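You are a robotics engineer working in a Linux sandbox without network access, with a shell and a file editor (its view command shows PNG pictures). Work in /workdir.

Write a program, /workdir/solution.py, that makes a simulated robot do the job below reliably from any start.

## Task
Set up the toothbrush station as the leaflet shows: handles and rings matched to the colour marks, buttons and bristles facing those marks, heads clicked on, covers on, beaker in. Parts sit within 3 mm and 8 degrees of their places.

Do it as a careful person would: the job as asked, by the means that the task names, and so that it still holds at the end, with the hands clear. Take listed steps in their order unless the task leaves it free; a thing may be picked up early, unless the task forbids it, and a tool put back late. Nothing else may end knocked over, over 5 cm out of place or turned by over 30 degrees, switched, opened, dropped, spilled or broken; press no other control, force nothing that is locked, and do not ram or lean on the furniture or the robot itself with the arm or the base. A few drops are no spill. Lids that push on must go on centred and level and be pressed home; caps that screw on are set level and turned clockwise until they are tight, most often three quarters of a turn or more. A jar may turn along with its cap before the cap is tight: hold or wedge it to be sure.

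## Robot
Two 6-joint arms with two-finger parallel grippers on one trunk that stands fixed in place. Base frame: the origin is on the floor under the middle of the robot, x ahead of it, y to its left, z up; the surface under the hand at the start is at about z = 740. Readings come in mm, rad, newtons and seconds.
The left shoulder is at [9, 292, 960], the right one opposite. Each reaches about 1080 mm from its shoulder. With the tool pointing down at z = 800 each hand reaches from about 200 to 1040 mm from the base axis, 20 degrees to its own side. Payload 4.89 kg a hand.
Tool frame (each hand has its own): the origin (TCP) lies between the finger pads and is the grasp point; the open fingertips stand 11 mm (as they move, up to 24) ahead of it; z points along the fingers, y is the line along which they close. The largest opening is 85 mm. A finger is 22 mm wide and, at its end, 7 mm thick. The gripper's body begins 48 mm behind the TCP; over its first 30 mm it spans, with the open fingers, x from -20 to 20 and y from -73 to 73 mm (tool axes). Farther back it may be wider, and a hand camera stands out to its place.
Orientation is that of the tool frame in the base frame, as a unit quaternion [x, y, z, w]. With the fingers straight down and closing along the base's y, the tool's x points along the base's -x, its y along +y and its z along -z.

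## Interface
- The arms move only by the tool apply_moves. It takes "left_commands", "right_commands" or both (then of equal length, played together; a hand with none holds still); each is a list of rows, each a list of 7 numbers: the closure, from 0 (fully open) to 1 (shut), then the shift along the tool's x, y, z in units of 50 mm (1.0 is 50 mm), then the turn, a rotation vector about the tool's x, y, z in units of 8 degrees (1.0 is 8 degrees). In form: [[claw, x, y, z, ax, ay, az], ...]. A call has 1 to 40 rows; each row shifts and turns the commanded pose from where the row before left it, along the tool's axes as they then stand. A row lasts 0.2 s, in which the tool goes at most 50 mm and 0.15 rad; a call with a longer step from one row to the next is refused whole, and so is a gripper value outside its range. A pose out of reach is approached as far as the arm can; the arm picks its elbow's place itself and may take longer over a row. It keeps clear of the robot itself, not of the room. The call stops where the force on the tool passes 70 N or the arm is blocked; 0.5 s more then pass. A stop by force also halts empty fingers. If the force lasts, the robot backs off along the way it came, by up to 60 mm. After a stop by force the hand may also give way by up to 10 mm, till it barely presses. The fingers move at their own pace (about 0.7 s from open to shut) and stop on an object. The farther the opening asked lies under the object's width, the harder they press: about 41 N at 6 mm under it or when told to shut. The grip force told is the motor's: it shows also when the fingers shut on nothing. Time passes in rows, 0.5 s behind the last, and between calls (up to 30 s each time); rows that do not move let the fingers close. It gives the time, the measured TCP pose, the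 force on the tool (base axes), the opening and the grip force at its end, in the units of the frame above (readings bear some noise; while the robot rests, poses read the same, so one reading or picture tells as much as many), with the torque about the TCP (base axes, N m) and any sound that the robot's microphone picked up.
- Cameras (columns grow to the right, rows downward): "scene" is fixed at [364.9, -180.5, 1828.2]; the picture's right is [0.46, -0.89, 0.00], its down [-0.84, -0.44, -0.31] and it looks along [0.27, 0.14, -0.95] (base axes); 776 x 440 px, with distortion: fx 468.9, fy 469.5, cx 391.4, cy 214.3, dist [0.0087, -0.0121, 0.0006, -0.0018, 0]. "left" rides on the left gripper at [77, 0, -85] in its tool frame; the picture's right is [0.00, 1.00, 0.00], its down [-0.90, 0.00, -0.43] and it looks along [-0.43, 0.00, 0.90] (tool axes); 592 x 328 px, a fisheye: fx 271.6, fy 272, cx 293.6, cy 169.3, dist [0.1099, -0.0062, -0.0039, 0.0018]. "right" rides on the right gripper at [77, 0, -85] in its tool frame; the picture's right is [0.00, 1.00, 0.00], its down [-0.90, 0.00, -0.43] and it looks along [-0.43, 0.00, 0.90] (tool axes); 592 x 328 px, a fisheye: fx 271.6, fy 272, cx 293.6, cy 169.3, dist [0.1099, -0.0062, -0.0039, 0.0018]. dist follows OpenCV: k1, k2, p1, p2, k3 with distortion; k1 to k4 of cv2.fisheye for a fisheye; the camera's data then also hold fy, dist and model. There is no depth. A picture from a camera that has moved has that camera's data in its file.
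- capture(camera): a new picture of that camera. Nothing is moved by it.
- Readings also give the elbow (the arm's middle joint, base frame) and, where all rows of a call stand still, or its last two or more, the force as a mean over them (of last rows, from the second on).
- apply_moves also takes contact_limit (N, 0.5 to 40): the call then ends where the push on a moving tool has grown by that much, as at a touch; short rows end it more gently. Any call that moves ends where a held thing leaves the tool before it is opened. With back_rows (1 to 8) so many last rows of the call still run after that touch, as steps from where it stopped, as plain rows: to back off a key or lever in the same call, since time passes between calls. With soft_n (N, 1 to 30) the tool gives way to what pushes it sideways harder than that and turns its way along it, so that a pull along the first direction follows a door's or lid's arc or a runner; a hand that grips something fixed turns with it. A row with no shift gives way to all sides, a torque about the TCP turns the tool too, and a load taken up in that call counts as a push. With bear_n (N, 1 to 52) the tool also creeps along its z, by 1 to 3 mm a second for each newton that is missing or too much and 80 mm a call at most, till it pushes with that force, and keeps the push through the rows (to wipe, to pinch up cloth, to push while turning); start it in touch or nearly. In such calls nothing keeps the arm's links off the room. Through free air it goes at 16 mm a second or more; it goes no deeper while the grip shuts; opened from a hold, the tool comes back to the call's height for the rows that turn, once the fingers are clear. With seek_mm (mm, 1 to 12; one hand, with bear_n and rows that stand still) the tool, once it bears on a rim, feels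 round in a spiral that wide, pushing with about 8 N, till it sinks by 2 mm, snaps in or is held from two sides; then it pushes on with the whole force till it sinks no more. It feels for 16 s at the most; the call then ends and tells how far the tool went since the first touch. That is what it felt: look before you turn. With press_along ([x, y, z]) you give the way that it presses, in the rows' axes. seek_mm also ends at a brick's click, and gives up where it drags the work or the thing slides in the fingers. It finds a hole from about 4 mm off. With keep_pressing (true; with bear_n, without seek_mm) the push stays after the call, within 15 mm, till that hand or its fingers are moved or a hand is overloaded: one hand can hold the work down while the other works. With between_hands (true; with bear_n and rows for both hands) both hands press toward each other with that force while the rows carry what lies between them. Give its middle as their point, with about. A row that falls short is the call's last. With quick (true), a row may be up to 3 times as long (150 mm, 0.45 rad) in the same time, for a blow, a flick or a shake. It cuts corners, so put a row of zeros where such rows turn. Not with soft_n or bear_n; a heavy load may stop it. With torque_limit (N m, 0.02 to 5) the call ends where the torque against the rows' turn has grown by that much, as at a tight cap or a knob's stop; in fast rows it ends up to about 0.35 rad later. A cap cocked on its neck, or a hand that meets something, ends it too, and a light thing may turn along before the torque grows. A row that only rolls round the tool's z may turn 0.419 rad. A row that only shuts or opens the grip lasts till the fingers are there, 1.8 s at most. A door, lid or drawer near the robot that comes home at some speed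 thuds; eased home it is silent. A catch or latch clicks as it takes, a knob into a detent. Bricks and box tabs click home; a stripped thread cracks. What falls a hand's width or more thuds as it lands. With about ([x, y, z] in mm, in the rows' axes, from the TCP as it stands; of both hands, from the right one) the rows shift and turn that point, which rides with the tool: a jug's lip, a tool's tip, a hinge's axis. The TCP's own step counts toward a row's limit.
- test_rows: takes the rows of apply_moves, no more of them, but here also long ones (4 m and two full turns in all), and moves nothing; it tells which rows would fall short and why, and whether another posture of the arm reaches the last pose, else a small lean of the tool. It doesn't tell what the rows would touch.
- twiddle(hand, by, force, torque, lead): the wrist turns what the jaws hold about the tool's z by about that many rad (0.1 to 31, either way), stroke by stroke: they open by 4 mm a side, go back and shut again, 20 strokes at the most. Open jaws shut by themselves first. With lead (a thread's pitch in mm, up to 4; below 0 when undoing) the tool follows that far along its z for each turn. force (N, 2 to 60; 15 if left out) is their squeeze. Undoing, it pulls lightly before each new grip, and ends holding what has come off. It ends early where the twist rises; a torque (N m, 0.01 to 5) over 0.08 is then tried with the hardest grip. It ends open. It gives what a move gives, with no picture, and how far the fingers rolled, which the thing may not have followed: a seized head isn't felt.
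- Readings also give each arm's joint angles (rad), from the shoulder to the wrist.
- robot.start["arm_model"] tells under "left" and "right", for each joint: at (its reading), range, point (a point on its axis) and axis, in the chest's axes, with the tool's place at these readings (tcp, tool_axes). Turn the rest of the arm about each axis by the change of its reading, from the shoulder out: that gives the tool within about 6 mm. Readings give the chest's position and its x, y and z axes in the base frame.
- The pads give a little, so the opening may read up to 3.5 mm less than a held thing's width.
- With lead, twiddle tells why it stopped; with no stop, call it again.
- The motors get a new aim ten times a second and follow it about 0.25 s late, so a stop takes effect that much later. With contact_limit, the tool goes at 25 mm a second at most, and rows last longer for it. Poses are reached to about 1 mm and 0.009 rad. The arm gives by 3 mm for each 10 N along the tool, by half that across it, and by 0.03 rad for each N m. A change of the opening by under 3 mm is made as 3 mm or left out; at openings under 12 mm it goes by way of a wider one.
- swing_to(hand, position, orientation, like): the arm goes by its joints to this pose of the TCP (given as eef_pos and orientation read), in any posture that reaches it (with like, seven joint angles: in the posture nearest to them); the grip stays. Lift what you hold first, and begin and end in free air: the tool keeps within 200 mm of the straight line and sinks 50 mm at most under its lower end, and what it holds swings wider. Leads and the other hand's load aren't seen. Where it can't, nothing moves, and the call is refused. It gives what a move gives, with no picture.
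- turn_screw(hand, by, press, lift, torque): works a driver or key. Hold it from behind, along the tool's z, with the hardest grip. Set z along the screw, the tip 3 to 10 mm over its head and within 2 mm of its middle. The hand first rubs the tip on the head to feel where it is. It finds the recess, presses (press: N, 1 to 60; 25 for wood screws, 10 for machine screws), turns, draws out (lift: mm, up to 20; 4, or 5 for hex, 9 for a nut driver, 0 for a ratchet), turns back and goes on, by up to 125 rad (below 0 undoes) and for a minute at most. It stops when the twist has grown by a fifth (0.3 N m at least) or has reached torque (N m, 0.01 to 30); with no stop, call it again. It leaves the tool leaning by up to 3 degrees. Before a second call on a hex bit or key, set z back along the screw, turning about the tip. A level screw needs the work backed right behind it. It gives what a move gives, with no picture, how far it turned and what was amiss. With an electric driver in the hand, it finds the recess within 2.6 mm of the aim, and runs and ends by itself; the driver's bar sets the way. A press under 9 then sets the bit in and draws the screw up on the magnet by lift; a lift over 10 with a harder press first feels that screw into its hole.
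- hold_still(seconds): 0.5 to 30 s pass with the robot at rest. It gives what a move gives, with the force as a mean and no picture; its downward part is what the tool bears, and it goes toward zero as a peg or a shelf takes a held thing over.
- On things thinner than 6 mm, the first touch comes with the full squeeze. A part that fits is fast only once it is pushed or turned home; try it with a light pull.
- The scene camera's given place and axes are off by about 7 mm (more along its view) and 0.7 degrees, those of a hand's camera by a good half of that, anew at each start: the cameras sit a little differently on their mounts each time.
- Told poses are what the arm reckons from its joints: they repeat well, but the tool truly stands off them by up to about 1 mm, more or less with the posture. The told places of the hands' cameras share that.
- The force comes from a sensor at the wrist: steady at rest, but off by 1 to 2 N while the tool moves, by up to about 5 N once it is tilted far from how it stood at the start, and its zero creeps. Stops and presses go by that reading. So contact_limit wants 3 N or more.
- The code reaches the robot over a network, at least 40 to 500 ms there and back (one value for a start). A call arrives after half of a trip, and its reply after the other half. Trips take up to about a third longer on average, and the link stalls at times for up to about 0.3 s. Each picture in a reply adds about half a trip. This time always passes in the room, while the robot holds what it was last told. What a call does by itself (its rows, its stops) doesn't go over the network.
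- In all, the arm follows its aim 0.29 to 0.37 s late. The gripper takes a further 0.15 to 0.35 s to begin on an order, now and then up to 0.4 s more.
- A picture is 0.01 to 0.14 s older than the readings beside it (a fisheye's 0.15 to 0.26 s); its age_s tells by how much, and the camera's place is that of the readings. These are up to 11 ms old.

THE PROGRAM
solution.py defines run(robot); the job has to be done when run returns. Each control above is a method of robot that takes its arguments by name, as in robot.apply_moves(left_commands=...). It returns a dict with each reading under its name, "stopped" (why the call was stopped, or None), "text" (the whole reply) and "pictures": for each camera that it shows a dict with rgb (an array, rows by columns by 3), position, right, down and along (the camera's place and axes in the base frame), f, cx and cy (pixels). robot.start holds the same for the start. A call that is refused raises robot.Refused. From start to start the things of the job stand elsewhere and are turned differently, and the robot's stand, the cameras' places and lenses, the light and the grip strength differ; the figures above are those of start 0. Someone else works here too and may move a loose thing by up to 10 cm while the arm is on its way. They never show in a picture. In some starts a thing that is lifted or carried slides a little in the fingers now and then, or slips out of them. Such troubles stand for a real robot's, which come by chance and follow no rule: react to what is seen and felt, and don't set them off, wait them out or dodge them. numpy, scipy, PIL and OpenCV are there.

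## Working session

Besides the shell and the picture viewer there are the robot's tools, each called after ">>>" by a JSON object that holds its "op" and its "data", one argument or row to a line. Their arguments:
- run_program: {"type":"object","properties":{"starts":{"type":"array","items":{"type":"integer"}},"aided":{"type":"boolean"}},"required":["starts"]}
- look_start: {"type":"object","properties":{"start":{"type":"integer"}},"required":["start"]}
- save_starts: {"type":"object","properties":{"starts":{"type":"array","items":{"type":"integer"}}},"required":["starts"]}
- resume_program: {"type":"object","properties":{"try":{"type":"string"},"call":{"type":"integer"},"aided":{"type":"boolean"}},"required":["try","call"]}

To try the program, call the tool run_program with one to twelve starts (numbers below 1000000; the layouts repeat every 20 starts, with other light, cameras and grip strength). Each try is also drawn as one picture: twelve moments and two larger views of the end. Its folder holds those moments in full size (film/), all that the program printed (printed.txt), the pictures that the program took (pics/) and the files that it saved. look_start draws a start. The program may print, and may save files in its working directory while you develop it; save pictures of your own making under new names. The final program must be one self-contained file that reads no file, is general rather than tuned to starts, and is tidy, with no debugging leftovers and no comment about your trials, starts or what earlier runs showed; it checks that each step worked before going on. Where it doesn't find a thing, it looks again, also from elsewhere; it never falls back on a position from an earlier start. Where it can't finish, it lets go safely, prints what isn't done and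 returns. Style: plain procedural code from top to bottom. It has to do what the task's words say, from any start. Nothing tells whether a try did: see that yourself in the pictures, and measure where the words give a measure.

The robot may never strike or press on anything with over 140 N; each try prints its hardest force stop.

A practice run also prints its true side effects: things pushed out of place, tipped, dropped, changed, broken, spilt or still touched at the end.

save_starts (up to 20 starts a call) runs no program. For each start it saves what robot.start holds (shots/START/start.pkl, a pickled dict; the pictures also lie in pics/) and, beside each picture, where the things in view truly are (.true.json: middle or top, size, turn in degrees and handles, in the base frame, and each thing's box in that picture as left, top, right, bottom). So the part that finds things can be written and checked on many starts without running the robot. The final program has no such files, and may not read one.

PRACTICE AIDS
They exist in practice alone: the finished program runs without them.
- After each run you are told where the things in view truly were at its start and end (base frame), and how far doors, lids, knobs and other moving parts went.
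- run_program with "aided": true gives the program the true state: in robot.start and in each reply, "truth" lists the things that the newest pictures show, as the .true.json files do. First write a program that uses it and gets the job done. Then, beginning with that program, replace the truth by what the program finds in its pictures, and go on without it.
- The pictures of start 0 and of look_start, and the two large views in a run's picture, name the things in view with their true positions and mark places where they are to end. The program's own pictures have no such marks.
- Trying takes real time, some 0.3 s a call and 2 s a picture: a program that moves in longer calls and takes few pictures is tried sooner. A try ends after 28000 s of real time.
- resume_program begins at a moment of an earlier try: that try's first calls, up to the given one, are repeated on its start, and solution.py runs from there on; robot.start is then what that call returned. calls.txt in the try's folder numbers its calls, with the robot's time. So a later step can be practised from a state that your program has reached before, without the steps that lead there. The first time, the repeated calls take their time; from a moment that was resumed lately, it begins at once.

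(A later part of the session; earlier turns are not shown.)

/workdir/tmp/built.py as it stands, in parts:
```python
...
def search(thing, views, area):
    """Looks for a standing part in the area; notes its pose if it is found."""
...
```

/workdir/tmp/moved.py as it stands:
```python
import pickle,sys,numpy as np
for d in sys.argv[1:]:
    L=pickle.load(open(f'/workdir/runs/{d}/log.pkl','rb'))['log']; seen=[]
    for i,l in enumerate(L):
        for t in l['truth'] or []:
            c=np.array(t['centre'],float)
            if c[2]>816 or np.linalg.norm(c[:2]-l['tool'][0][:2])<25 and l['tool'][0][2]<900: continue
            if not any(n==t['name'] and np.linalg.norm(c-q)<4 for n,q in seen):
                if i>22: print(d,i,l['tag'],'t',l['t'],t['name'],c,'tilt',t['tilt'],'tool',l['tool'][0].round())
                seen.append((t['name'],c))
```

>>> {"op": "run_program", "data": {
  "starts": [6,7,8,9,10,11,12,13],
  "aided": true
}}

```text
start 6: the program ran to its end; ended at 1304 s after 620 calls; force stops 0; side effects: none; picture: runs/019_start6/film.png
truly, at the start (base frame, mm): charging base middle [606.0, -14.0, 757.0], turned -141.0 degrees; green brush handle middle [797.0, 37.0, 814.0], turned -119.0 degrees; green ring middle [889.0, 241.0, 744.0], turned 121.0 degrees; clear brush cover middle [865.0, 7.0, 782.0], turned 157.0 degrees; orange brush handle middle [834.0, 304.0, 814.0], turned -131.0 degrees; orange ring middle [920.0, 288.0, 744.0], turned -52.0 degrees; clear brush cover middle [795.0, -46.0, 782.0], turned 127.0 degrees; purple brush handle middle [704.0, 358.0, 814.0], turned -150.0 degrees; purple ring middle [602.0, 156.0, 744.0], turned 74.0 degrees; clear brush cover middle [617.0, -208.0, 782.0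], turned 139.0 degrees; pink brush handle middle [802.0, 109.0, 814.0], turned 3.0 degrees; pink ring middle [895.0, 93.0, 744.0], turned 139.0 degrees; clear brush cover middle [946.0, -298.0, 782.0], turned 85.0 degrees; teal rinse beaker middle [912.0, -220.0, 781.0], turned -9.0 degrees; brush head middle [687.0, -244.0, 783.0], turned -62.0 degrees; brush head middle [690.0, -298.0, 783.0], turned -127.0 degrees
truly, at the end (base frame, mm): charging base middle [606.0, -14.0, 757.0], turned -141.0 degrees; green brush handle middle [696.0, 57.0, 828.0], turned -140.0 degrees; green ring middle [696.0, 57.0, 876.0], turned -22.0 degrees; clear brush cover middle [569.0, -44.0, 923.0], turned 167.0 degrees; orange brush handle middle [653.0, 24.0, 828.0], turned -141.0 degrees; orange ring middle [652.0, 24.0, 876.0], turned 163.0 degrees; clear brush cover middle [652.0, 24.0, 914.0], turned 166.0 degrees; purple brush handle middle [610.0, -12.0, 828.0], turned -141.0 degrees; purple ring middle [610.0, -11.0, 876.0], turned -65.0 degrees; clear brush cover middle [696.0, 57.0, 914.0], turned 177.0 degrees; pink brush handle middle [567.0, -45.0, 828.0], turned -143.0 degrees; pink ring middle [566.0, -45.0, 876.0], turned 6.0 degrees; clear brush cover middle [610.0, -11.0, 914.0], turned 92.0 degrees; teal rinse beaker middle [519.0, -83.0, 803.0], turned 14.0 degrees; brush head middle [652.0, 24.0, 916.0], turned -141.0 degrees; brush head middle [610.0, -11.0, 916.0], turned -143.0 degrees

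start 7: the program ran to its end; ended at 1255 s after 630 calls; force stops 0; side effects: none; picture: runs/019_start7/film.png
truly, at the start (base frame, mm): charging base middle [721.0, 79.0, 757.0], turned -175.0 degrees; green brush handle middle [875.0, 462.0, 814.0], turned 60.0 degrees; green ring middle [547.0, 296.0, 744.0], turned 9.0 degrees; clear brush cover middle [839.0, -97.0, 782.0], turned 93.0 degrees; orange brush handle middle [913.0, 167.0, 814.0], turned -43.0 degrees; orange ring middle [912.0, 375.0, 744.0], turned 18.0 degrees; clear brush cover middle [675.0, -36.0, 782.0], turned -12.0 degrees; purple brush handle middle [653.0, 337.0, 814.0], turned -4.0 degrees; purple ring middle [649.0, 205.0, 744.0], turned 71.0 degrees; clear brush cover middle [913.0, 106.0, 782.0], turned 134.0 degrees; pink brush handle middle [613.0, 401.0, 814.0], turned 90.0 degrees; pink ring middle [875.0, 301.0, 744.0], turned -140.0 degrees; clear brush cover middle [833.0, -153.0, 782.0], turned 63.0 degrees; teal rinse beaker middle [932.0, -237.0, 781.0], turned -107.0 degrees; brush head middle [668.0, -118.0, 783.0], turned -60.0 degrees; brush head middle [673.0, -172.0, 783.0], turned -125.0 degrees
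truly, at the end (base frame, mm): charging base middle [721.0, 79.0, 757.0], turned -175.0 degrees; green brush handle middle [836.0, 89.0, 828.0], turned -176.0 degrees; green ring middle [836.0, 89.0, 876.0], turned 14.0 degrees; clear brush cover middle [726.0, 79.0, 914.0], turned 98.0 degrees; orange brush handle middle [781.0, 84.0, 828.0], turned -173.0 degrees; orange ring middle [780.0, 84.0, 876.0], turned 28.0 degrees; clear brush cover middle [836.0, 89.0, 914.0], turned -8.0 degrees; purple brush handle middle [726.0, 79.0, 828.0], turned -174.0 degrees; purple ring middle [726.0, 79.0, 876.0], turned 73.0 degrees; clear brush cover middle [674.0, 77.0, 922.0], turned 167.0 degrees; pink brush handle middle [671.0, 74.0, 828.0], turned -174.0 degrees; pink ring middle [671.0, 74.0, 876.0], turned -134.0 degrees; clear brush cover middle [780.0, 84.0, 914.0], turned 22.0 degrees; teal rinse beaker middle [610.0, 69.0, 803.0], turned -117.0 degrees; brush head middle [836.0, 89.0, 916.0], turned -168.0 degrees; brush head middle [780.0, 84.0, 916.0], turned -175.0 degrees

start 8: the program ran to its end; ended at 1131 s after 584 calls; force stops 0; side effects: none; picture: runs/019_start8/film.png
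truly, at the start (base frame, mm): charging base middle [557.0, -14.0, 757.0], turned 123.0 degrees; green brush handle middle [529.0, 199.0, 814.0], turned 122.0 degrees; green ring middle [592.0, 227.0, 744.0], turned -22.0 degrees; clear brush cover middle [788.0, -84.0, 782.0], turned -27.0 degrees; orange brush handle middle [413.0, 327.0, 814.0], turned 26.0 degrees; orange ring middle [572.0, 339.0, 744.0], turned -88.0 degrees; clear brush cover middle [733.0, -76.0, 782.0], turned 83.0 degrees; purple brush handle middle [819.0, 79.0, 814.0], turned -46.0 degrees; purple ring middle [516.0, 376.0, 744.0], turned -64.0 degrees; clear brush cover middle [799.0, -316.0, 782.0], turned -107.0 degrees; pink brush handle middle [870.0, 318.0, 814.0], turned -134.0 degrees; pink ring middle [418.0, 217.0, 744.0], turned 1.0 degrees; clear brush cover middle [613.0, -476.0, 782.0], turned 75.0 degrees; teal rinse beaker middle [804.0, -201.0, 781.0], turned -19.0 degrees; brush head middle [688.0, -240.0, 783.0], turned -103.0 degrees; brush head middle [654.0, -283.0, 783.0], turned -168.0 degrees
truly, at the end (base frame, mm): charging base middle [557.0, -14.0, 757.0], turned 123.0 degrees; green brush handle middle [620.0, -111.0, 828.0], turned 123.0 degrees; green ring middle [619.0, -111.0, 876.0], turned -78.0 degrees; clear brush cover middle [561.0, -18.0, 914.0], turned 95.0 degrees; orange brush handle middle [590.0, -65.0, 828.0], turned 122.0 degrees; orange ring middle [590.0, -66.0, 876.0], turned -127.0 degrees; clear brush cover middle [590.0, -66.0, 914.0], turned 55.0 degrees; purple brush handle middle [561.0, -19.0, 828.0], turned 121.0 degrees; purple ring middle [561.0, -18.0, 876.0], turned -125.0 degrees; clear brush cover middle [530.0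, 29.0, 914.0], turned 20.0 degrees; pink brush handle middle [531.0, 28.0, 828.0], turned 123.0 degrees; pink ring middle [530.0, 28.0, 876.0], turned -61.0 degrees; clear brush cover middle [619.0, -111.0, 914.0], turned -162.0 degrees; teal rinse beaker middle [497.0, 79.0, 803.0], turned -76.0 degrees; brush head middle [561.0, -18.0, 916.0], turned 128.0 degrees; brush head middle [590.0, -65.0, 916.0], turned 124.0 degrees

start 9: the program ran to its end; ended at 1325 s after 684 calls; force stops 0; side effects: none; picture: runs/019_start9/film.png
truly, at the start (base frame, mm): charging base middle [466.0, 30.0, 757.0], turned -93.0 degrees; green brush handle middle [739.0, 82.0, 814.0], turned 61.0 degrees; green ring middle [823.0, 462.0, 744.0], turned 179.0 degrees; clear brush cover middle [469.0, -181.0, 782.0], turned 126.0 degrees; orange brush handle middle [646.0, 220.0, 814.0], turned 162.0 degrees; orange ring middle [581.0, 224.0, 744.0], turned 38.0 degrees; clear brush cover middle [688.0, -81.0, 782.0], turned 120.0 degrees; purple brush handle middle [834.0, 96.0, 814.0], turned 122.0 degrees; purple ring middle [519.0, 374.0, 744.0], turned -109.0 degrees; clear brush cover middle [800.0, -128.0, 782.0], turned -138.0 degrees; pink brush handle middle [624.0, 111.0, 814.0], turned 62.0 degrees; pink ring middle [531.0, 240.0, 744.0], turned -75.0 degrees; clear brush cover middle [400.0, -249.0, 782.0], turned -126.0 degrees; teal rinse beaker middle [789.0, -369.0, 781.0], turned 157.0 degrees; brush head middle [622.0, -31.0, 783.0], turned -75.0 degrees; brush head middle [612.0, -85.0, 783.0], turned -140.0 degrees
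truly, at the end (base frame, mm): charging base middle [466.0, 30.0, 757.0], turned -93.0 degrees; green brush handle middle [472.0, 145.0, 828.0], turned -93.0 degrees; green ring middle [472.0, 144.0, 876.0], turned 78.0 degrees; clear brush cover middle [465.0, 39.0, 923.0], turned 34.0 degrees; orange brush handle middle [470.0, 90.0, 828.0], turned -93.0 degrees; orange ring middle [470.0, 90.0, 876.0], turned -55.0 degrees; clear brush cover middle [472.0, 144.0, 914.0], turned 27.0 degrees; purple brush handle middle [466.0, 35.0, 828.0], turned -93.0 degrees; purple ring middle [466.0, 35.0, 876.0], turned 158.0 degrees; clear brush cover middle [463.0, -20.0, 914.0], turned 128.0 degrees; pink brush handle middle [463.0, -19.0, 828.0], turned -90.0 degrees; pink ring middle [463.0, -20.0, 876.0], turned -165.0 degrees; clear brush cover middle [470.0, 90.0, 914.0], turned 140.0 degrees; teal rinse beaker middle [460.0, -81.0, 803.0], turned -117.0 degrees; brush head middle [472.0, 145.0, 916.0], turned -95.0 degrees; brush head middle [466.0, 35.0, 916.0], turned -94.0 degrees

start 10: the program ran to its end; ended at 1133 s after 571 calls; force stops 0; side effects: none; picture: runs/019_start10/film.png
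truly, at the start (base frame, mm): charging base middle [513.0, -67.0, 757.0], turned 165.0 degrees; green brush handle middle [739.0, 468.0, 814.0], turned -98.0 degrees; green ring middle [519.0, 466.0, 744.0], turned 118.0 degrees; clear brush cover middle [715.0, -206.0, 782.0], turned -2.0 degrees; orange brush handle middle [847.0, 362.0, 814.0], turned -137.0 degrees; orange ring middle [720.0, -70.0, 744.0], turned 12.0 degrees; clear brush cover middle [765.0, -139.0, 782.0], turned 31.0 degrees; purple brush handle middle [710.0, -12.0, 814.0], turned -153.0 degrees; purple ring middle [581.0, 230.0, 744.0], turned 36.0 degrees; clear brush cover middle [749.0, -385.0, 782.0], turned -137.0 degrees; pink brush handle middle [775.0, 302.0, 814.0], turned -128.0 degrees; pink ring middle [430.0, 377.0, 744.0], turned 124.0 degrees; clear brush cover middle [559.0, -226.0, 782.0], turned 134.0 degrees; teal rinse beaker middle [604.0, 90.0, 781.0], turned 167.0 degrees; brush head middle [637.0, -226.0, 783.0], turned -64.0 degrees; brush head middle [638.0, -280.0, 783.0], turned -129.0 degrees
truly, at the end (base frame, mm): charging base middle [513.0, -67.0, 757.0], turned 165.0 degrees; green brush handle middle [625.0, -97.0, 828.0], turned 167.0 degrees; green ring middle [625.0, -96.0, 876.0], turned 102.0 degrees; clear brush cover middle [572.0, -82.0, 914.0], turned -13.0 degrees; orange brush handle middle [572.0, -82.0, 828.0], turned 166.0 degrees; orange ring middle [572.0, -82.0, 876.0], turned 40.0 degrees; clear brush cover middle [625.0, -96.0, 914.0], turned 15.0 degrees; purple brush handle middle [519.0, -68.0, 828.0], turned 167.0 degrees; purple ring middle [519.0, -68.0, 876.0], turned 22.0 degrees; clear brush cover middle [466.0,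 -54.0, 914.0], turned 28.0 degrees; pink brush handle middle [466.0, -54.0, 828.0], turned 166.0 degrees; pink ring middle [466.0, -53.0, 876.0], turned 110.0 degrees; clear brush cover middle [519.0, -68.0, 914.0], turned 120.0 degrees; teal rinse beaker middle [407.0, -39.0, 803.0], turned 152.0 degrees; brush head middle [466.0, -53.0, 916.0], turned 163.0 degrees; brush head middle [625.0, -96.0, 916.0], turned 165.0 degrees

start 11: the program ran to its end; ended at 1109 s after 589 calls; force stops 0; side effects: none; picture: runs/019_start11/film.png
truly, at the start (base frame, mm): charging base middle [747.0, 171.0, 757.0], turned 8.0 degrees; green brush handle middle [654.0, 531.0, 814.0], turned 90.0 degrees; green ring middle [543.0, 473.0, 744.0], turned 161.0 degrees; clear brush cover middle [775.0, 65.0, 782.0], turned 94.0 degrees; orange brush handle middle [814.0, 469.0, 814.0], turned -168.0 degrees; orange ring middle [543.0, 250.0, 744.0], turned 109.0 degrees; clear brush cover middle [885.0, -125.0, 782.0], turned -162.0 degrees; purple brush handle middle [732.0, 7.0, 814.0], turned 31.0 degrees; purple ring middle [916.0, 324.0, 744.0], turned -173.0 degrees; clear brush cover middle [766.0, -155.0, 782.0], turned 56.0 degrees; pink brush handle middle [519.0, 414.0, 814.0], turned -125.0 degrees; pink ring middle [647.0, 13.0, 744.0], turned -175.0 degrees; clear brush cover middle [685.0, -137.0, 782.0], turned 91.0 degrees; teal rinse beaker middle [572.0, 9.0, 781.0], turned -36.0 degrees; brush head middle [645.0, -192.0, 783.0], turned -69.0 degrees; brush head middle [642.0, -246.0, 783.0], turned -134.0 degrees
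truly, at the end (base frame, mm): charging base middle [747.0, 171.0, 757.0], turned 8.0 degrees; green brush handle middle [633.0, 155.0, 828.0], turned 10.0 degrees; green ring middle [634.0, 155.0, 876.0], turned 165.0 degrees; clear brush cover middle [634.0, 155.0, 914.0], turned 102.0 degrees; orange brush handle middle [688.0, 163.0, 828.0], turned 8.0 degrees; orange ring middle [688.0, 162.0, 876.0], turned 121.0 degrees; clear brush cover middle [796.0, 177.0, 914.0], turned -108.0 degrees; purple brush handle middle [743.0, 170.0, 828.0], turned 13.0 degrees; purple ring middle [743.0, 170.0, 876.0], turned -156.0 degrees; clear brush cover middle [743.0, 170.0, 914.0], turned 110.0 degrees; pink brush handle middle [796.0, 177.0, 828.0], turned 7.0 degrees; pink ring middle [796.0, 177.0, 876.0], turned -16.0 degrees; clear brush cover middle [688.0, 162.0, 914.0], turned 95.0 degrees; teal rinse beaker middle [857.0, 185.0, 803.0], turned -178.0 degrees; brush head middle [743.0, 169.0, 916.0], turned 14.0 degrees; brush head middle [796.0, 176.0, 916.0], turned 10.0 degrees

start 12: the program ran to its end; ended at 1390 s after 582 calls; force stops 0; side effects: none; picture: runs/019_start12/film.png
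truly, at the start (base frame, mm): charging base middle [573.0, -36.0, 757.0], turned -91.0 degrees; green brush handle middle [762.0, 19.0, 814.0], turned 171.0 degrees; green ring middle [501.0, 180.0, 744.0], turned 2.0 degrees; clear brush cover middle [366.0, -87.0, 782.0], turned 152.0 degrees; orange brush handle middle [549.0, 266.0, 814.0], turned -168.0 degrees; orange ring middle [594.0, 462.0, 744.0], turned 2.0 degrees; clear brush cover middle [540.0, -230.0, 782.0], turned 155.0 degrees; purple brush handle middle [442.0, 404.0, 814.0], turned 41.0 degrees; purple ring middle [746.0, 122.0, 744.0], turned -170.0 degrees; clear brush cover middle [483.0, -105.0, 782.0], turned 65.0 degrees; pink brush handle middle [436.0, 156.0, 814.0], turned 178.0 degrees; pink ring middle [667.0, 56.0, 744.0], turned -49.0 degrees; clear brush cover middle [698.0, -148.0, 782.0], turned -167.0 degrees; teal rinse beaker middle [762.0, -296.0, 781.0], turned 30.0 degrees; brush head middle [528.0, -299.0, 783.0], turned -50.0 degrees; brush head middle [542.0, -351.0, 783.0], turned -115.0 degrees
truly, at the end (base frame, mm): charging base middle [573.0, -36.0, 757.0], turned -91.0 degrees; green brush handle middle [574.0, 79.0, 828.0], turned -90.0 degrees; green ring middle [574.0, 80.0, 876.0], turned -90.0 degrees; clear brush cover middle [574.0, 24.0, 914.0], turned 54.0 degrees; orange brush handle middle [574.0, 24.0, 828.0], turned -90.0 degrees; orange ring middle [574.0, 24.0, 876.0], turned -92.0 degrees; clear brush cover middle [571.0, -86.0, 914.0], turned 64.0 degrees; purple brush handle middle [573.0, -31.0, 828.0], turned -91.0 degrees; purple ring middle [573.0, -31.0, 876.0], turned 100.0 degrees; clear brush cover middle [573.0, -31.0, 914.0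], turned -26.0 degrees; pink brush handle middle [572.0, -86.0, 828.0], turned -89.0 degrees; pink ring middle [571.0, -86.0, 876.0], turned -140.0 degrees; clear brush cover middle [575.0, 80.0, 914.0], turned 103.0 degrees; teal rinse beaker middle [571.0, -147.0, 803.0], turned 119.0 degrees; brush head middle [572.0, -31.0, 916.0], turned -89.0 degrees; brush head middle [571.0, -86.0, 916.0], turned -91.0 degrees

start 13: the program ran to its end; ended at 1187 s after 646 calls; force stops 0; side effects: none; picture: runs/019_start13/film.png
truly, at the start (base frame, mm): charging base middle [688.0, -39.0, 757.0], turned -90.0 degrees; green brush handle middle [713.0, 339.0, 814.0], turned 18.0 degrees; green ring middle [553.0, 56.0, 744.0], turned -27.0 degrees; clear brush cover middle [781.0, -73.0, 782.0], turned -160.0 degrees; orange brush handle middle [498.0, 176.0, 814.0], turned -161.0 degrees; orange ring middle [844.0, 94.0, 744.0], turned 37.0 degrees; clear brush cover middle [908.0, -331.0, 782.0], turned 152.0 degrees; purple brush handle middle [781.0, 18.0, 814.0], turned 63.0 degrees; purple ring middle [837.0, 8.0, 744.0], turned 8.0 degrees; clear brush cover middle [923.0, -382.0, 782.0], turned -116.0 degrees; pink brush handle middle [484.0, -36.0, 814.0], turned -58.0 degrees; pink ring middle [770.0, -155.0, 744.0], turned -104.0 degrees; clear brush cover middle [694.0, -239.0, 782.0], turned 164.0 degrees; teal rinse beaker middle [828.0, -261.0, 781.0], turned -3.0 degrees; brush head middle [551.0, -121.0, 783.0], turned -65.0 degrees; brush head middle [551.0, -175.0, 783.0], turned -130.0 degrees
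truly, at the end (base frame, mm): charging base middle [688.0, -39.0, 757.0], turned -90.0 degrees; green brush handle middle [688.0, 76.0, 828.0], turned -91.0 degrees; green ring middle [689.0, 76.0, 876.0], turned -115.0 degrees; clear brush cover middle [689.0, 76.0, 914.0], turned 65.0 degrees; orange brush handle middle [689.0, 21.0, 828.0], turned -90.0 degrees; orange ring middle [689.0, 21.0, 876.0], turned -57.0 degrees; clear brush cover middle [689.0, -34.0, 914.0], turned -28.0 degrees; purple brush handle middle [689.0, -34.0, 828.0], turned 88.0 degrees; purple ring middle [689.0, -34.0, 876.0], turned -81.0 degrees; clear brush cover middle [689.0, -89.0, 914.0], turned 144.0 degrees; pink brush handle middle [689.0, -89.0, 828.0], turned -90.0 degrees; pink ring middle [689.0, -89.0, 876.0], turned 134.0 degrees; clear brush cover middle [689.0, 21.0, 914.0], turned 75.0 degrees; teal rinse beaker middle [687.0, -150.0, 803.0], turned 87.0 degrees; brush head middle [688.0, -89.0, 916.0], turned -89.0 degrees; brush head middle [688.0, -34.0, 916.0], turned -94.0 degrees
```

```bash
cd /workdir; cat runs/019_start6/printed.txt | head -3; cat > tmp/sum.py <<'EOF'
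import sys,re
for d in sys.argv[1:]:
    print('#',d); h=''
    for l in open(f'/workdir/runs/{d}/out.txt'):
        l=re.sub(' +',' ',l.rstrip().replace('np.float64','')).replace('[ ','[')
        if l.startswith('== install'): h=' '.join(l.split()[2:l.split().index('t')]).replace('slot ','s').replace('call ','c'); continue
        m=re.match(r' placed #\d+ (\S+)',l)
        bad=('False' in l and 'press 28' not in l) or 'None' in l or '!!' in l or ' held #' in l or 'look_again' in l or 'put_down' in l or 'Error' in l or 'File' in l or ('press' in l and not re.search('press (28|35)',l)) or l.startswith('== ') or l.startswith(' *')
        b=re.search(r'button (\S+)',l)
        if b and float(b[1])<.35: bad=True
        if m and m[1]!='None' and abs(float(m[1]))>2.5: bad=True
        y=re.search(r'pick.*yaw([+-]\d+)',l)
        if y and abs(int(y[1]))>3: bad=True
        if bad: print(' ',h,'|',l[:150]); h=''
EOF
python3 tmp/sum.py 019_start{6,7,8,9,10,11,12,13} | cut -c1-170 > tmp/o.txt; wc tmp/o.txt; grep -v "placed" tmp/o.txt | head -60;  python3 tmp/moved.py 019_start{6,7,8,9,10,11,12,13} | cut -c5-150
```

```text
 109 1730 8559 tmp/o.txt
# 019_start6
  ring pink s3 c251 |  pick #117 None w 33.20 0.00 None [15, 0, 0] clear 21.15
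   |  -> False
  cover s3 c527 |  held #236 [30.8 0. 67.6] moved [6. 0.2 -3.8] [-0. 6.3 -0. ] ag 0.39 err[1.7 1.2 -1.9] tilt 6 w 26.00
   |  -> False
  beaker s4 c589 |  held #257 [10.8 -0. 73.9] moved [-1. 0.2 -0.5] [-0. -0.8 -0. ] ag 0.47 err[-0.8 0.7 -0.6] tilt 1 w 56.40
# 019_start7
  head s0 c285 |  pick #134 [-0.5 -0.1 32.5] w 12.90 47.90 err[-0.5 0.1 0. ] yaw-7 [165, 165, 0] clear 8.94
   |  held #135 [-0.3 -0.5 32.4] moved [0.2 -0.4 -0.1] [0. 0.5 0. ] ag 0.63 err[-0.4 0.4 0.3] yaw-7 tilt 0 w 12.90
  cover s0 c412 |  held #190 [5.3 0. 74.3] moved [6. 0.1 -0.3] [0. 5.5 -0. ] ag 0.62 err[0.9 -0.8 0.4] tilt 6 w 26.10
  cover s3 c537 |  held #234 [18.1 -0. 71.3] moved [5.4 0.2 -2.7] [0. 5.2 0. ] ag 0.50 err[0.9 -0.6 -1.5] tilt 5 w 25.70
  beaker s4 c596 |  held #253 [10.9 0. 73. ] moved [-1.9 0.2 -1.1] [-0. -1.5 -0. ] ag 0.47 err[-2.2 -0.4 -1.2] tilt 1 w 57.10
   |  held #254 [10.9 0. 73. ] moved [-0. -0. -0.] [-0. -0. 0.] ag 0.43 err[-2.1 -0.1 -0.4] tilt 0 w 57.10
   |  held #255 [10.9 0. 73. ] moved [0. 0. 0.] [-0. 0. 0.] ag 0.43 err[-2.1 -0.2 -0.8] tilt 0 w 57.10
   |  held #256 [8.8 -0.1 72.7] moved [-2.1 -0.2 -0.3] [-0. -1.9 -0. ] ag 0.41 err[-1.5 -0.4 -1.5] tilt 1 w 57.10
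# 019_start8
  handle purple s2 c137 |  held #69 [-2. 1. 121.8] moved [-1.3 0.3 3.2] [0. -0.7 0. ] ag 0.58 err[-0.6 0.7 0.3] yaw+1 tilt 1 w 26.60
  head s2 c385 |  pick #174 [-0.1 0.3 31.9] w 13.70 44.10 err[-0.4 -0.3 -0. ] yaw-5 [0, 0, 0] clear 8.94
  beaker s4 c552 |  held #246 [12.6 -0.2 74.9] moved [-0.5 0.3 1.1] [0. -0.6 0. ] ag 0.53 err[-0.5 -0.9 -0.1] tilt 0 w 57.20
# 019_start9
  cover s1 c448 |  held #207 [-13.2 0.4 71.5] moved [-13. 0.1 -3.1] [-0. -12. -0.] ag 0.48 err[-5. -0. -2.6] tilt 12 w 26.30
  cover s2 c482 |  held #218 [-8.7 0.5 74.1] moved [-7.7 0.1 -1.3] [-0. -7. 0.] ag 0.49 err[-3.5 -0. -0.6] tilt 7 w 26.30
   |  held #219 [-8.7 0.5 74.1] moved [0. -0. -0.] [0. -0. -0.] ag 0.48 err[-3.2 0.8 -0.4] truetilt7 tilt 0 w 26.30
   |  held #220 [-8.7 0.5 74.1] moved [-0. 0. -0.] [0. 0. -0.] ag 0.43 err[-3.2 0.4 -0.6] truetilt7 tilt 0 w 26.30
   |  held #221 [-8.7 0.5 74.1] moved [0. -0. -0.] [-0. 0. 0.] ag 0.43 err[-3.6 0.6 -0.2] truetilt7 tilt 0 w 26.30
   |  held #222 [-8.7 0.5 74.1] moved [0. -0. -0.] [0. 0. -0.] ag 0.44 err[-2.9 0.5 -1.2] truetilt7 tilt 0 w 26.30
   |  held #223 [-8.7 0.5 74.1] moved [0. 0. -0.] [-0. -0. 0.] ag 0.44 err[-3.3 0. -1.1] truetilt7 tilt 0 w 26.30
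   |  held #224 [-8.7 0.5 74.1] moved [0. -0. -0.] [-0. -0. 0.] ag 0.43 err[-3.7 0.4 -0.4] truetilt6 tilt 0 w 26.30
   |  held #225 [-8.7 0.5 74.1] moved [0. -0. -0.] [0. 0. -0.] ag 0.43 err[-3.7 -0. -0.5] truetilt7 tilt 0 w 26.30
   |  held #226 [-8.7 0.5 74.1] moved [0. 0. -0.] [0. -0. -0.] ag 0.44 err[-3.5 0. -0.7] truetilt7 tilt 0 w 26.30
   |  held #227 [-8.7 0.5 74.1] moved [0. 0. -0.] [-0. 0. 0.] ag 0.44 err[-3.1 0.3 -0.2] truetilt7 tilt 0 w 26.30
   |  held #228 [-4.1 0.7 75.5] moved [4.6 0.2 1.3] [0. 4. -0.1] ag 0.52 err[-0.4 0.2 0.7] truetilt3 tilt 4 w 26.30
  cover s3 c542 |  held #239 [-10. 0.3 74. ] moved [-9.5 0. -1.8] [-0. -8.6 0. ] ag 0.49 err[-4.1 0.5 -0.8] tilt 8 w 25.60
   |  held #240 [-10. 0.3 74. ] moved [0. -0. -0.] [0. 0. -0.] ag 0.48 err[-3.6 0.4 -0.9] truetilt8 tilt 0 w 25.60
   |  held #241 [-10. 0.3 74. ] moved [0. 0. -0.] [0. 0. 0.] ag 0.44 err[-4.3 0.7 -1.2] truetilt9 tilt 0 w 25.60
   |  held #242 [-10. 0.3 74. ] moved [0. -0. -0.] [0. 0. -0.] ag 0.41 err[-4.2 0.9 -0.6] truetilt8 tilt 0 w 25.60
   |  held #243 [-10. 0.3 74. ] moved [0. 0. -0.] [-0. -0. -0.] ag 0.42 err[-3.7 0.8 -1. ] truetilt9 tilt 0 w 25.60
   |  held #244 [-10. 0.3 74. ] moved [-0. -0. 0.] [-0. 0. 0.] ag 0.44 err[-4.1 0.4 -1.2] truetilt8 tilt 0 w 25.60
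   |  held #245 [-10. 0.3 74. ] moved [-0. 0. 0.] [-0. 0. 0.] ag 0.45 err[-3.7 0.3 -0.5] truetilt9 tilt 0 w 25.60
   |  held #246 [-10. 0.3 74. ] moved [-0. -0. 0.] [-0. -0. 0.] ag 0.43 err[-3.9 0.2 -0.6] truetilt9 tilt 0 w 25.60
   |  held #247 [-10. 0.3 74. ] moved [0. -0. -0.] [0. -0. 0.] ag 0.44 err[-4. 0.6 -0.8] truetilt9 tilt 0 w 25.60
   |  held #248 [-10. 0.3 74. ] moved [0. 0. -0.] [0. 0. -0.] ag 0.44 err[-3.6 0.6 -0.9] truetilt8 tilt 0 w 25.60
   |  held #249 [-10. 0.3 74. ] moved [0. 0. -0.] [0. 0. -0.] ag 0.45 err[-3.5 -0.1 -1. ] truetilt8 tilt 0 w 25.60
   |  held #250 [-10. 0.3 74. ] moved [0. -0. -0.] [-0. 0. -0.] ag 0.42 err[-3.9 0.8 -1. ] truetilt8 tilt 0 w 25.60
   |  held #251 [-10. 0.3 74. ] moved [-0. 0. 0.] [-0. -0. 0.] ag 0.43 err[-3.7 -0. -1.3] truetilt8 tilt 0 w 25.60
   |  held #252 [-10. 0.3 74. ] moved [-0. -0. 0.] [-0. 0. 0.] ag 0.44 err[-4. 0.6 -0.6] truetilt8 tilt 0 w 25.60
   |  held #253 [-10. 0.3 74. ] moved [0. -0. -0.] [-0. 0. 0.] ag 0.42 err[-4.4 0.5 -1.2] truetilt8 tilt 0 w 25.60
   |  lowered #253 False 83.26
   |  held #254 [0.4 0.3 75.7] moved [10.4 -0.1 1.7] [0. 9.7 -0. ] ag 0.51 err[-0.9 0.4 0.4] truetilt8 tilt 10 w 25.60
   |  put_down [612. 88. 740.]
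   |  -> False
  beaker s4 c650 |  held #276 [9.8 -0.3 73.8] moved [-1.6 0.1 -0.8] [0. -1.3 0. ] ag 0.48 err[-1.7 -0.5 -0. ] tilt 1 w 56.50
   |  held #279 [7.1 -0.3 73. ] moved [-2.7 0. -0.8] [0. -2.3 0. ] ag 0.42 err[-2.1 -0.4 -1.8] tilt 2 w 56.50
# 019_start10
# 019_start11
  head s2 c289 |  pick #136 [0.3 -0.2 31.3] w 13.30 40.10 err[-0.9 -0.8 0. ] yaw-4 truetilt2 [345, 345, 0] clear 8.94
   |  held #137 [0.9 0.2 30.7] moved [0.6 0.4 -0.6] [-0.4 1.7 -21.9] ag 0.42 err[-2.3 -0.8 -0.1] yaw+18 truetilt2 tilt 2 w 13.30
   |  held #138 [2.3 0.5 33.3] moved [1.4 0.3 2.6] [1.9 3.8 21.7] ag 0.50 err[-3.1 0.2 2.8] yaw-4 truetilt3 tilt 4 w 13.30
   |  held #139 [2.3 0.5 33.3] moved [-0. 0. -0.] [0. 0. -0.] ag 0.53 err[-2.6 0.2 2.4] yaw-4 truetilt5 tilt 0 w 13.30
   |  held #140 [2.3 0.5 33.3] moved [0. -0. 0.] [0. -0. 0.] ag 0.47 err[-2.5 0.1 2.3] yaw-4 truetilt5 tilt 0 w 13.30
start6 117 pick_up t 569.2 pink ring [942. 158. 744.] tilt 0 tool [895.  92. 782.]
start8 134 bring_over t 596.8 brush head [ 620. -326.  783.] tilt 0 tool [ 530.   28. 1064.]
start9 255 check_up_on t 1209.3 clear brush cover [612.  89. 782.] tilt 0 tool [ 519.   21. 1014.]
start12 104 pick_up t 566.5 pink ring [727.  66. 744.] tilt 0 tool [666.  55. 783.]
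```

```bash
cd /workdir && ls && wc -l dev/*.py && ls runs | tail -30
```

```text
dev
pics
runs
shots
solution.py
start0
tmp
    5 dev/build.py
   15 dev/dbg0.py
   71 dev/dbg1.py
   52 dev/geo.py
   36 dev/lib0.py
   74 dev/lib1.py
   15 dev/mont.py
   71 dev/off.py
  164 dev/p1_motion.py
   77 dev/p2_camera.py
  214 dev/p3_shapes.py
  151 dev/p4_find.py
  122 dev/p5_plan.py
  226 dev/p6_look.py
  295 dev/p7_work.py
 1588 total
010_start11
010_start12
010_start13
010_start14
010_start15
010_start16
010_start17
010_start18
010_start19
011_start0
012_start0
013_start0
014_start0
015_start0
016_start0
017_start0
018_start0
018_start1
018_start2
018_start3
018_start4
018_start5
019_start10
019_start11
019_start12
019_start13
019_start6
019_start7
019_start8
019_start9
```

```bash
cd /workdir && cat dev/p1_motion.py dev/p2_camera.py
```

```text
import itertools

import cv2
import numpy as np
from scipy import ndimage
from scipy.optimize import linear_sum_assignment
from scipy.spatial.transform import Rotation

TABLE = 740.0
TRAVEL_HEIGHT = 1065.0
LOOK_HEIGHT = 1015.0
UP = np.array([0.0, 0.0, 1.0])
FINGERS_DOWN = np.diag([-1.0, 1.0, -1.0])
SIDE = {"left": 1, "right": -1}
CAMERA_AT = np.array([77.0, 0.0, -85.0])
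CAMERA_AXES = Rotation.from_euler("YZ", [-25.5, 90], degrees=True).as_matrix()

state = {}


# ---------------------------------------------------------------- geometry

def unit(v):
    return v / (np.linalg.norm(v, axis=-1, keepdims=True) + 1e-12)


def wrap(degrees):
    return (degrees + 180) % 360 - 180


def turn(rotation_vector):
    """The matrix of a rotation vector in degrees."""
    return Rotation.from_rotvec(rotation_vector, degrees=True).as_matrix()


def turn_of(matrix):
    return Rotation.from_matrix(matrix).as_rotvec(degrees=True)


def yaw_of(matrix):
    return np.degrees(np.arctan2(-matrix[0, 1], matrix[1, 1]))


def tilt_of(matrix):
    return np.degrees(np.arccos(min(1.0, abs(matrix[2, 2]))))


def pointing_down(yaw, pitch=0.0):
    """Tool axes: the camera looks along the heading yaw, the fingers lean that way by pitch."""
    return turn([0, 0, yaw]) @ turn([0, -pitch, 0]) @ FINGERS_DOWN


def at_height(place, z):
    return np.array([place[0], place[1], z], float)


# ---------------------------------------------------------------- the arms

def tool_pose(hand):
    reading = state["reading"]
    return np.array(reading[hand + "_eef_pos"], float), Rotation.from_quat(reading[hand + "_orientation"]).as_matrix()


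def posture(hand, place, axes):
    """For a tool pose: the arm's heading, its stretch (817 mm at most) and its wrist roll (175 degrees at most)."""
    wrist = place - 242 * axes[:, 2] - state["shoulder"][hand]
    heading = np.arctan2(wrist[1], wrist[0]) + SIDE[hand] * np.arcsin(min(1.0, 133.3 / np.hypot(*wrist[:2])))
    across = np.array([-np.sin(heading), np.cos(heading), 0.0])
    link = unit(np.cross(axes[:, 2], across))
    bend = wrist - 99.7 * link
    stretch = np.linalg.norm(bend - across * (bend @ across))
    return np.degrees(heading), stretch, np.degrees(np.arctan2(link @ -axes[:, 1], link @ -axes[:, 0]))


def in_reach(hand, place, axes, longest=808, roll=166):
    _, stretch, wrist_roll = posture(hand, place, axes)
    return stretch <= longest and abs(wrist_roll) <= roll


def leaned(hand, place, axes):
    """The tool axes, leaned outward as far as it takes to reach the place."""
    for _ in range(120):
        heading, stretch, _ = posture(hand, place, axes)
        if stretch <= 810:
            break
        axes = turn(turn([0, 0, heading]) @ [0, -0.3, 0]) @ axes
    return axes


def lean_and_yaw(hand, place, axes):
    """Splits the tool axes into a lean and a yaw that is unwound as the wrist is."""
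    back = -axes[:, 2]
    lean = unit(np.cross(UP, back)) * np.degrees(np.arccos(np.clip(back[2], -1, 1)))
    heading, _, roll = posture(hand, place, axes)
    return lean, heading + roll + wrap(yaw_of(turn(-lean) @ axes) - heading - roll)


def path(hand, start, goals, step):
    """Poses from the start through the goals, one for each row."""
    poses = []
    for goal in goals:
        (lean0, yaw0), (lean1, yaw1) = lean_and_yaw(hand, *start), lean_and_yaw(hand, *goal)
        swing = np.hypot(np.linalg.norm(lean1 - lean0), yaw1 - yaw0)
        count = int(max(1, np.ceil(np.linalg.norm(goal[0] - start[0]) / step), np.ceil(swing / 7.5)))
        for share in np.arange(1, count + 1) / count:
            place = start[0] + share * (goal[0] - start[0])
            axes = turn(lean0 + share * (lean1 - lean0)) @ pointing_down(yaw0 + share * (yaw1 - yaw0))
            poses.append((place, leaned(hand, place, axes)))
        start = goal
    return poses


def closure(hand):
    return float(np.clip(1 - state["opening"][hand] / 85, 0, 1))


def play(robot, hand, rows, **options):
    """Plays the rows; returns why they were stopped, if they were."""
    for first in range(0, len(rows), 40):
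        state["reading"] = robot.apply_moves(**{hand + "_commands": rows[first:first + 40]}, **options)
        state["snapped"] = state.get("snapped") or "snap" in str(state["reading"].get("heard"))
        if state["reading"]["stopped"]:
            break
    return state["reading"]["stopped"]


def move(robot, hand, *goals, step=45.0, rest=3, **options):
    """Moves the tool through the goals (place, axes) and lets it come to rest."""
    place, axes = tool_pose(hand)
    rows = []
    for next_place, next_axes in path(hand, (place, axes), goals, step):
        swing = turn_of(axes.T @ next_axes)
        count = int(np.linalg.norm(swing) // 8.4) + 1
        for _ in range(count):
            rows.append([closure(hand), *(axes.T @ (next_place - place) / 50 / count).tolist(), *(swing / 8 / count).tolist()])
            axes = axes @ turn(swing / count)
        place = next_place
    return play(robot, hand, rows + [[closure(hand), 0, 0, 0, 0, 0, 0]] * rest, **options)


def set_fingers(robot, hand, opening):
    state["opening"][hand] = opening
    play(robot, hand, [[closure(hand), 0, 0, 0, 0, 0, 0]])
    return state["reading"][hand + "_gripper_width"]


def finger_reach(opening):
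    """How far the fingertips stand ahead of the TCP."""
    return np.sqrt(57.15 ** 2 - (opening / 2 - 5.4) ** 2) - 32.4


def viewing_pose(target, height, yaw, pitch):
    """The tool pose at this height from which the camera looks at the target."""
    axes = pointing_down(yaw, pitch)
    line, camera = axes @ CAMERA_AXES[:, 2], axes @ CAMERA_AT
    place = target + line * (height + camera[2] - target[2]) / line[2] - camera
    return np.clip(place, [340, -600, 0], [940, 650, height]), axes


def start_up(robot):
    chest = np.array(robot.start["chest position"])
    state.update(reading=robot.start, opening={hand: 85.0 for hand in SIDE},
                 shoulder={hand: chest + robot.start["arm_model"][hand]["point"][0] for hand in SIDE},
                 mount={hand: np.zeros(6) for hand in SIDE}, parked=set(), things=[], mistaken=[], held=None)


# ---------------------------------------------------------------- pictures

def look(robot, hand):
    """A view: a picture of the hand's camera with all that is needed to measure in it."""
    picture = robot.capture(camera=hand)["pictures"][hand]
    return make_view(hand, picture, tool_pose(hand), state["reading"][hand + "_gripper_width"])


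def make_view(hand, picture, tool, opening):
    view = {"hand": hand, "tool": tool, "opening": opening, "rgb": picture["rgb"].astype(np.float32), "maps": {},
            "dist": np.array(picture["dist"], float), "focal": np.array([picture["f"], picture["fy"]]),
            "middle": np.array([picture["cx"], picture["cy"]])}
    return mounted(view)


def shifted(view, mount):
    """The view with its camera shifted (mm) and turned (degrees) from its nominal place on the tool."""
    place, axes = joined(view["tool"], (CAMERA_AT, CAMERA_AXES))
    return dict(view, place=place + axes @ mount[:3], axes=axes @ turn(mount[3:]))


def mounted(view):
    """The view with the measured mount of its camera, and with a mask of what the fingers leave free."""
    view = shifted(view, state["mount"][view["hand"]])
    free = np.ones(view["rgb"].shape[:2], np.uint8)
    place, axes = view["tool"]
    for points in finger_blocks(view["opening"]):
        cv2.fillConvexPoly(free, cv2.convexHull(project(view, place + points @ axes.T).round().astype(np.int32)), 0)
    return dict(view, free=cv2.erode(free, np.ones((3, 3), np.uint8)).astype(np.float32))


def finger_blocks(opening):
    """The corners of convex blocks that make up both fingers, in the tool frame."""
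    y, z = opening / 2, finger_reach(opening)
    blocks = [(11, [(y, z), (y + 7.5, z), (y + 12, z - 14), (y + 22, z - 40), (y, z - 40)]),
              (19.5, [(y + 1, z - 42), (y + 5, z - 37), (y + 12, z - 37), (y + 28, z - 42), (y + 34, z - 52),
                      (62, -48), (62, -75), (6, -75)])]
    return [np.array([(x, side * b, c) for x in (-half, half) for b, c in corners]) for half, corners in blocks for side in (-1, 1)]


def project(view, points):
    """Pixels of points in the base frame, through the fisheye."""
    q = (points - view["place"]) @ view["axes"]
    radius = np.hypot(q[..., 0], q[..., 1]) + 1e-9
    angle = np.arctan2(radius, q[..., 2])
    bent = angle * np.polyval([*view["dist"][::-1], 1], angle ** 2)
    return q[..., :2] * (bent / radius)[..., None] * view["focal"] + view["middle"]


def sample(image, pixels):
    """The image's values at the pixels; 0 outside it."""
    flat = pixels.reshape(-1, 2).astype(np.float32)
    rows = np.resize(flat, (len(flat) // 1000 + 1, 1000, 2))
    values = cv2.remap(image, rows, None, cv2.INTER_LINEAR)
    return values.reshape(-1, *image.shape[2:])[:len(flat)].reshape(*pixels.shape[:-1], *image.shape[2:])


# Each paint's hue, the spread of its hue and the saturation that it has at least.
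PAINTS = {"green": (135, 32, 0.2), "orange": (21, 22, 0.42), "purple": (268, 32, 0.2), "pink": (338, 28, 0.12),
          "teal": (182, 17, 0.45), "table": (211, 19, 0.14), "wood": (33, 20, 0.2)}
COLOURS = ("green", "orange", "purple", "pink")


def paint_map(view, paint):
    """How well each pixel matches the paint, from 0 to 1."""
    maps = view["maps"]
    if not maps:
        hue, saturation, value = cv2.split(cv2.cvtColor(cv2.GaussianBlur(view["rgb"], (0, 0), 0.6) / 255, cv2.COLOR_RGB2HSV))
        for name, (middle, spread, least) in PAINTS.items():
            maps[name] = (np.clip(2.5 * (1 - abs(wrap(hue - middle)) / spread), 0, 1)
                          * np.clip(0.5 + (saturation - least) / min(0.16, 0.8 * least), 0, 1) * np.clip(value * 25 - 0.8, 0, 1))
        maps["coloured"] = np.max([maps[name] for name in COLOURS], axis=0)
        maps["white"] = view["rgb"].min(axis=2) / 255
        maps["dark"] = 1 - value
    return maps[paint]
```

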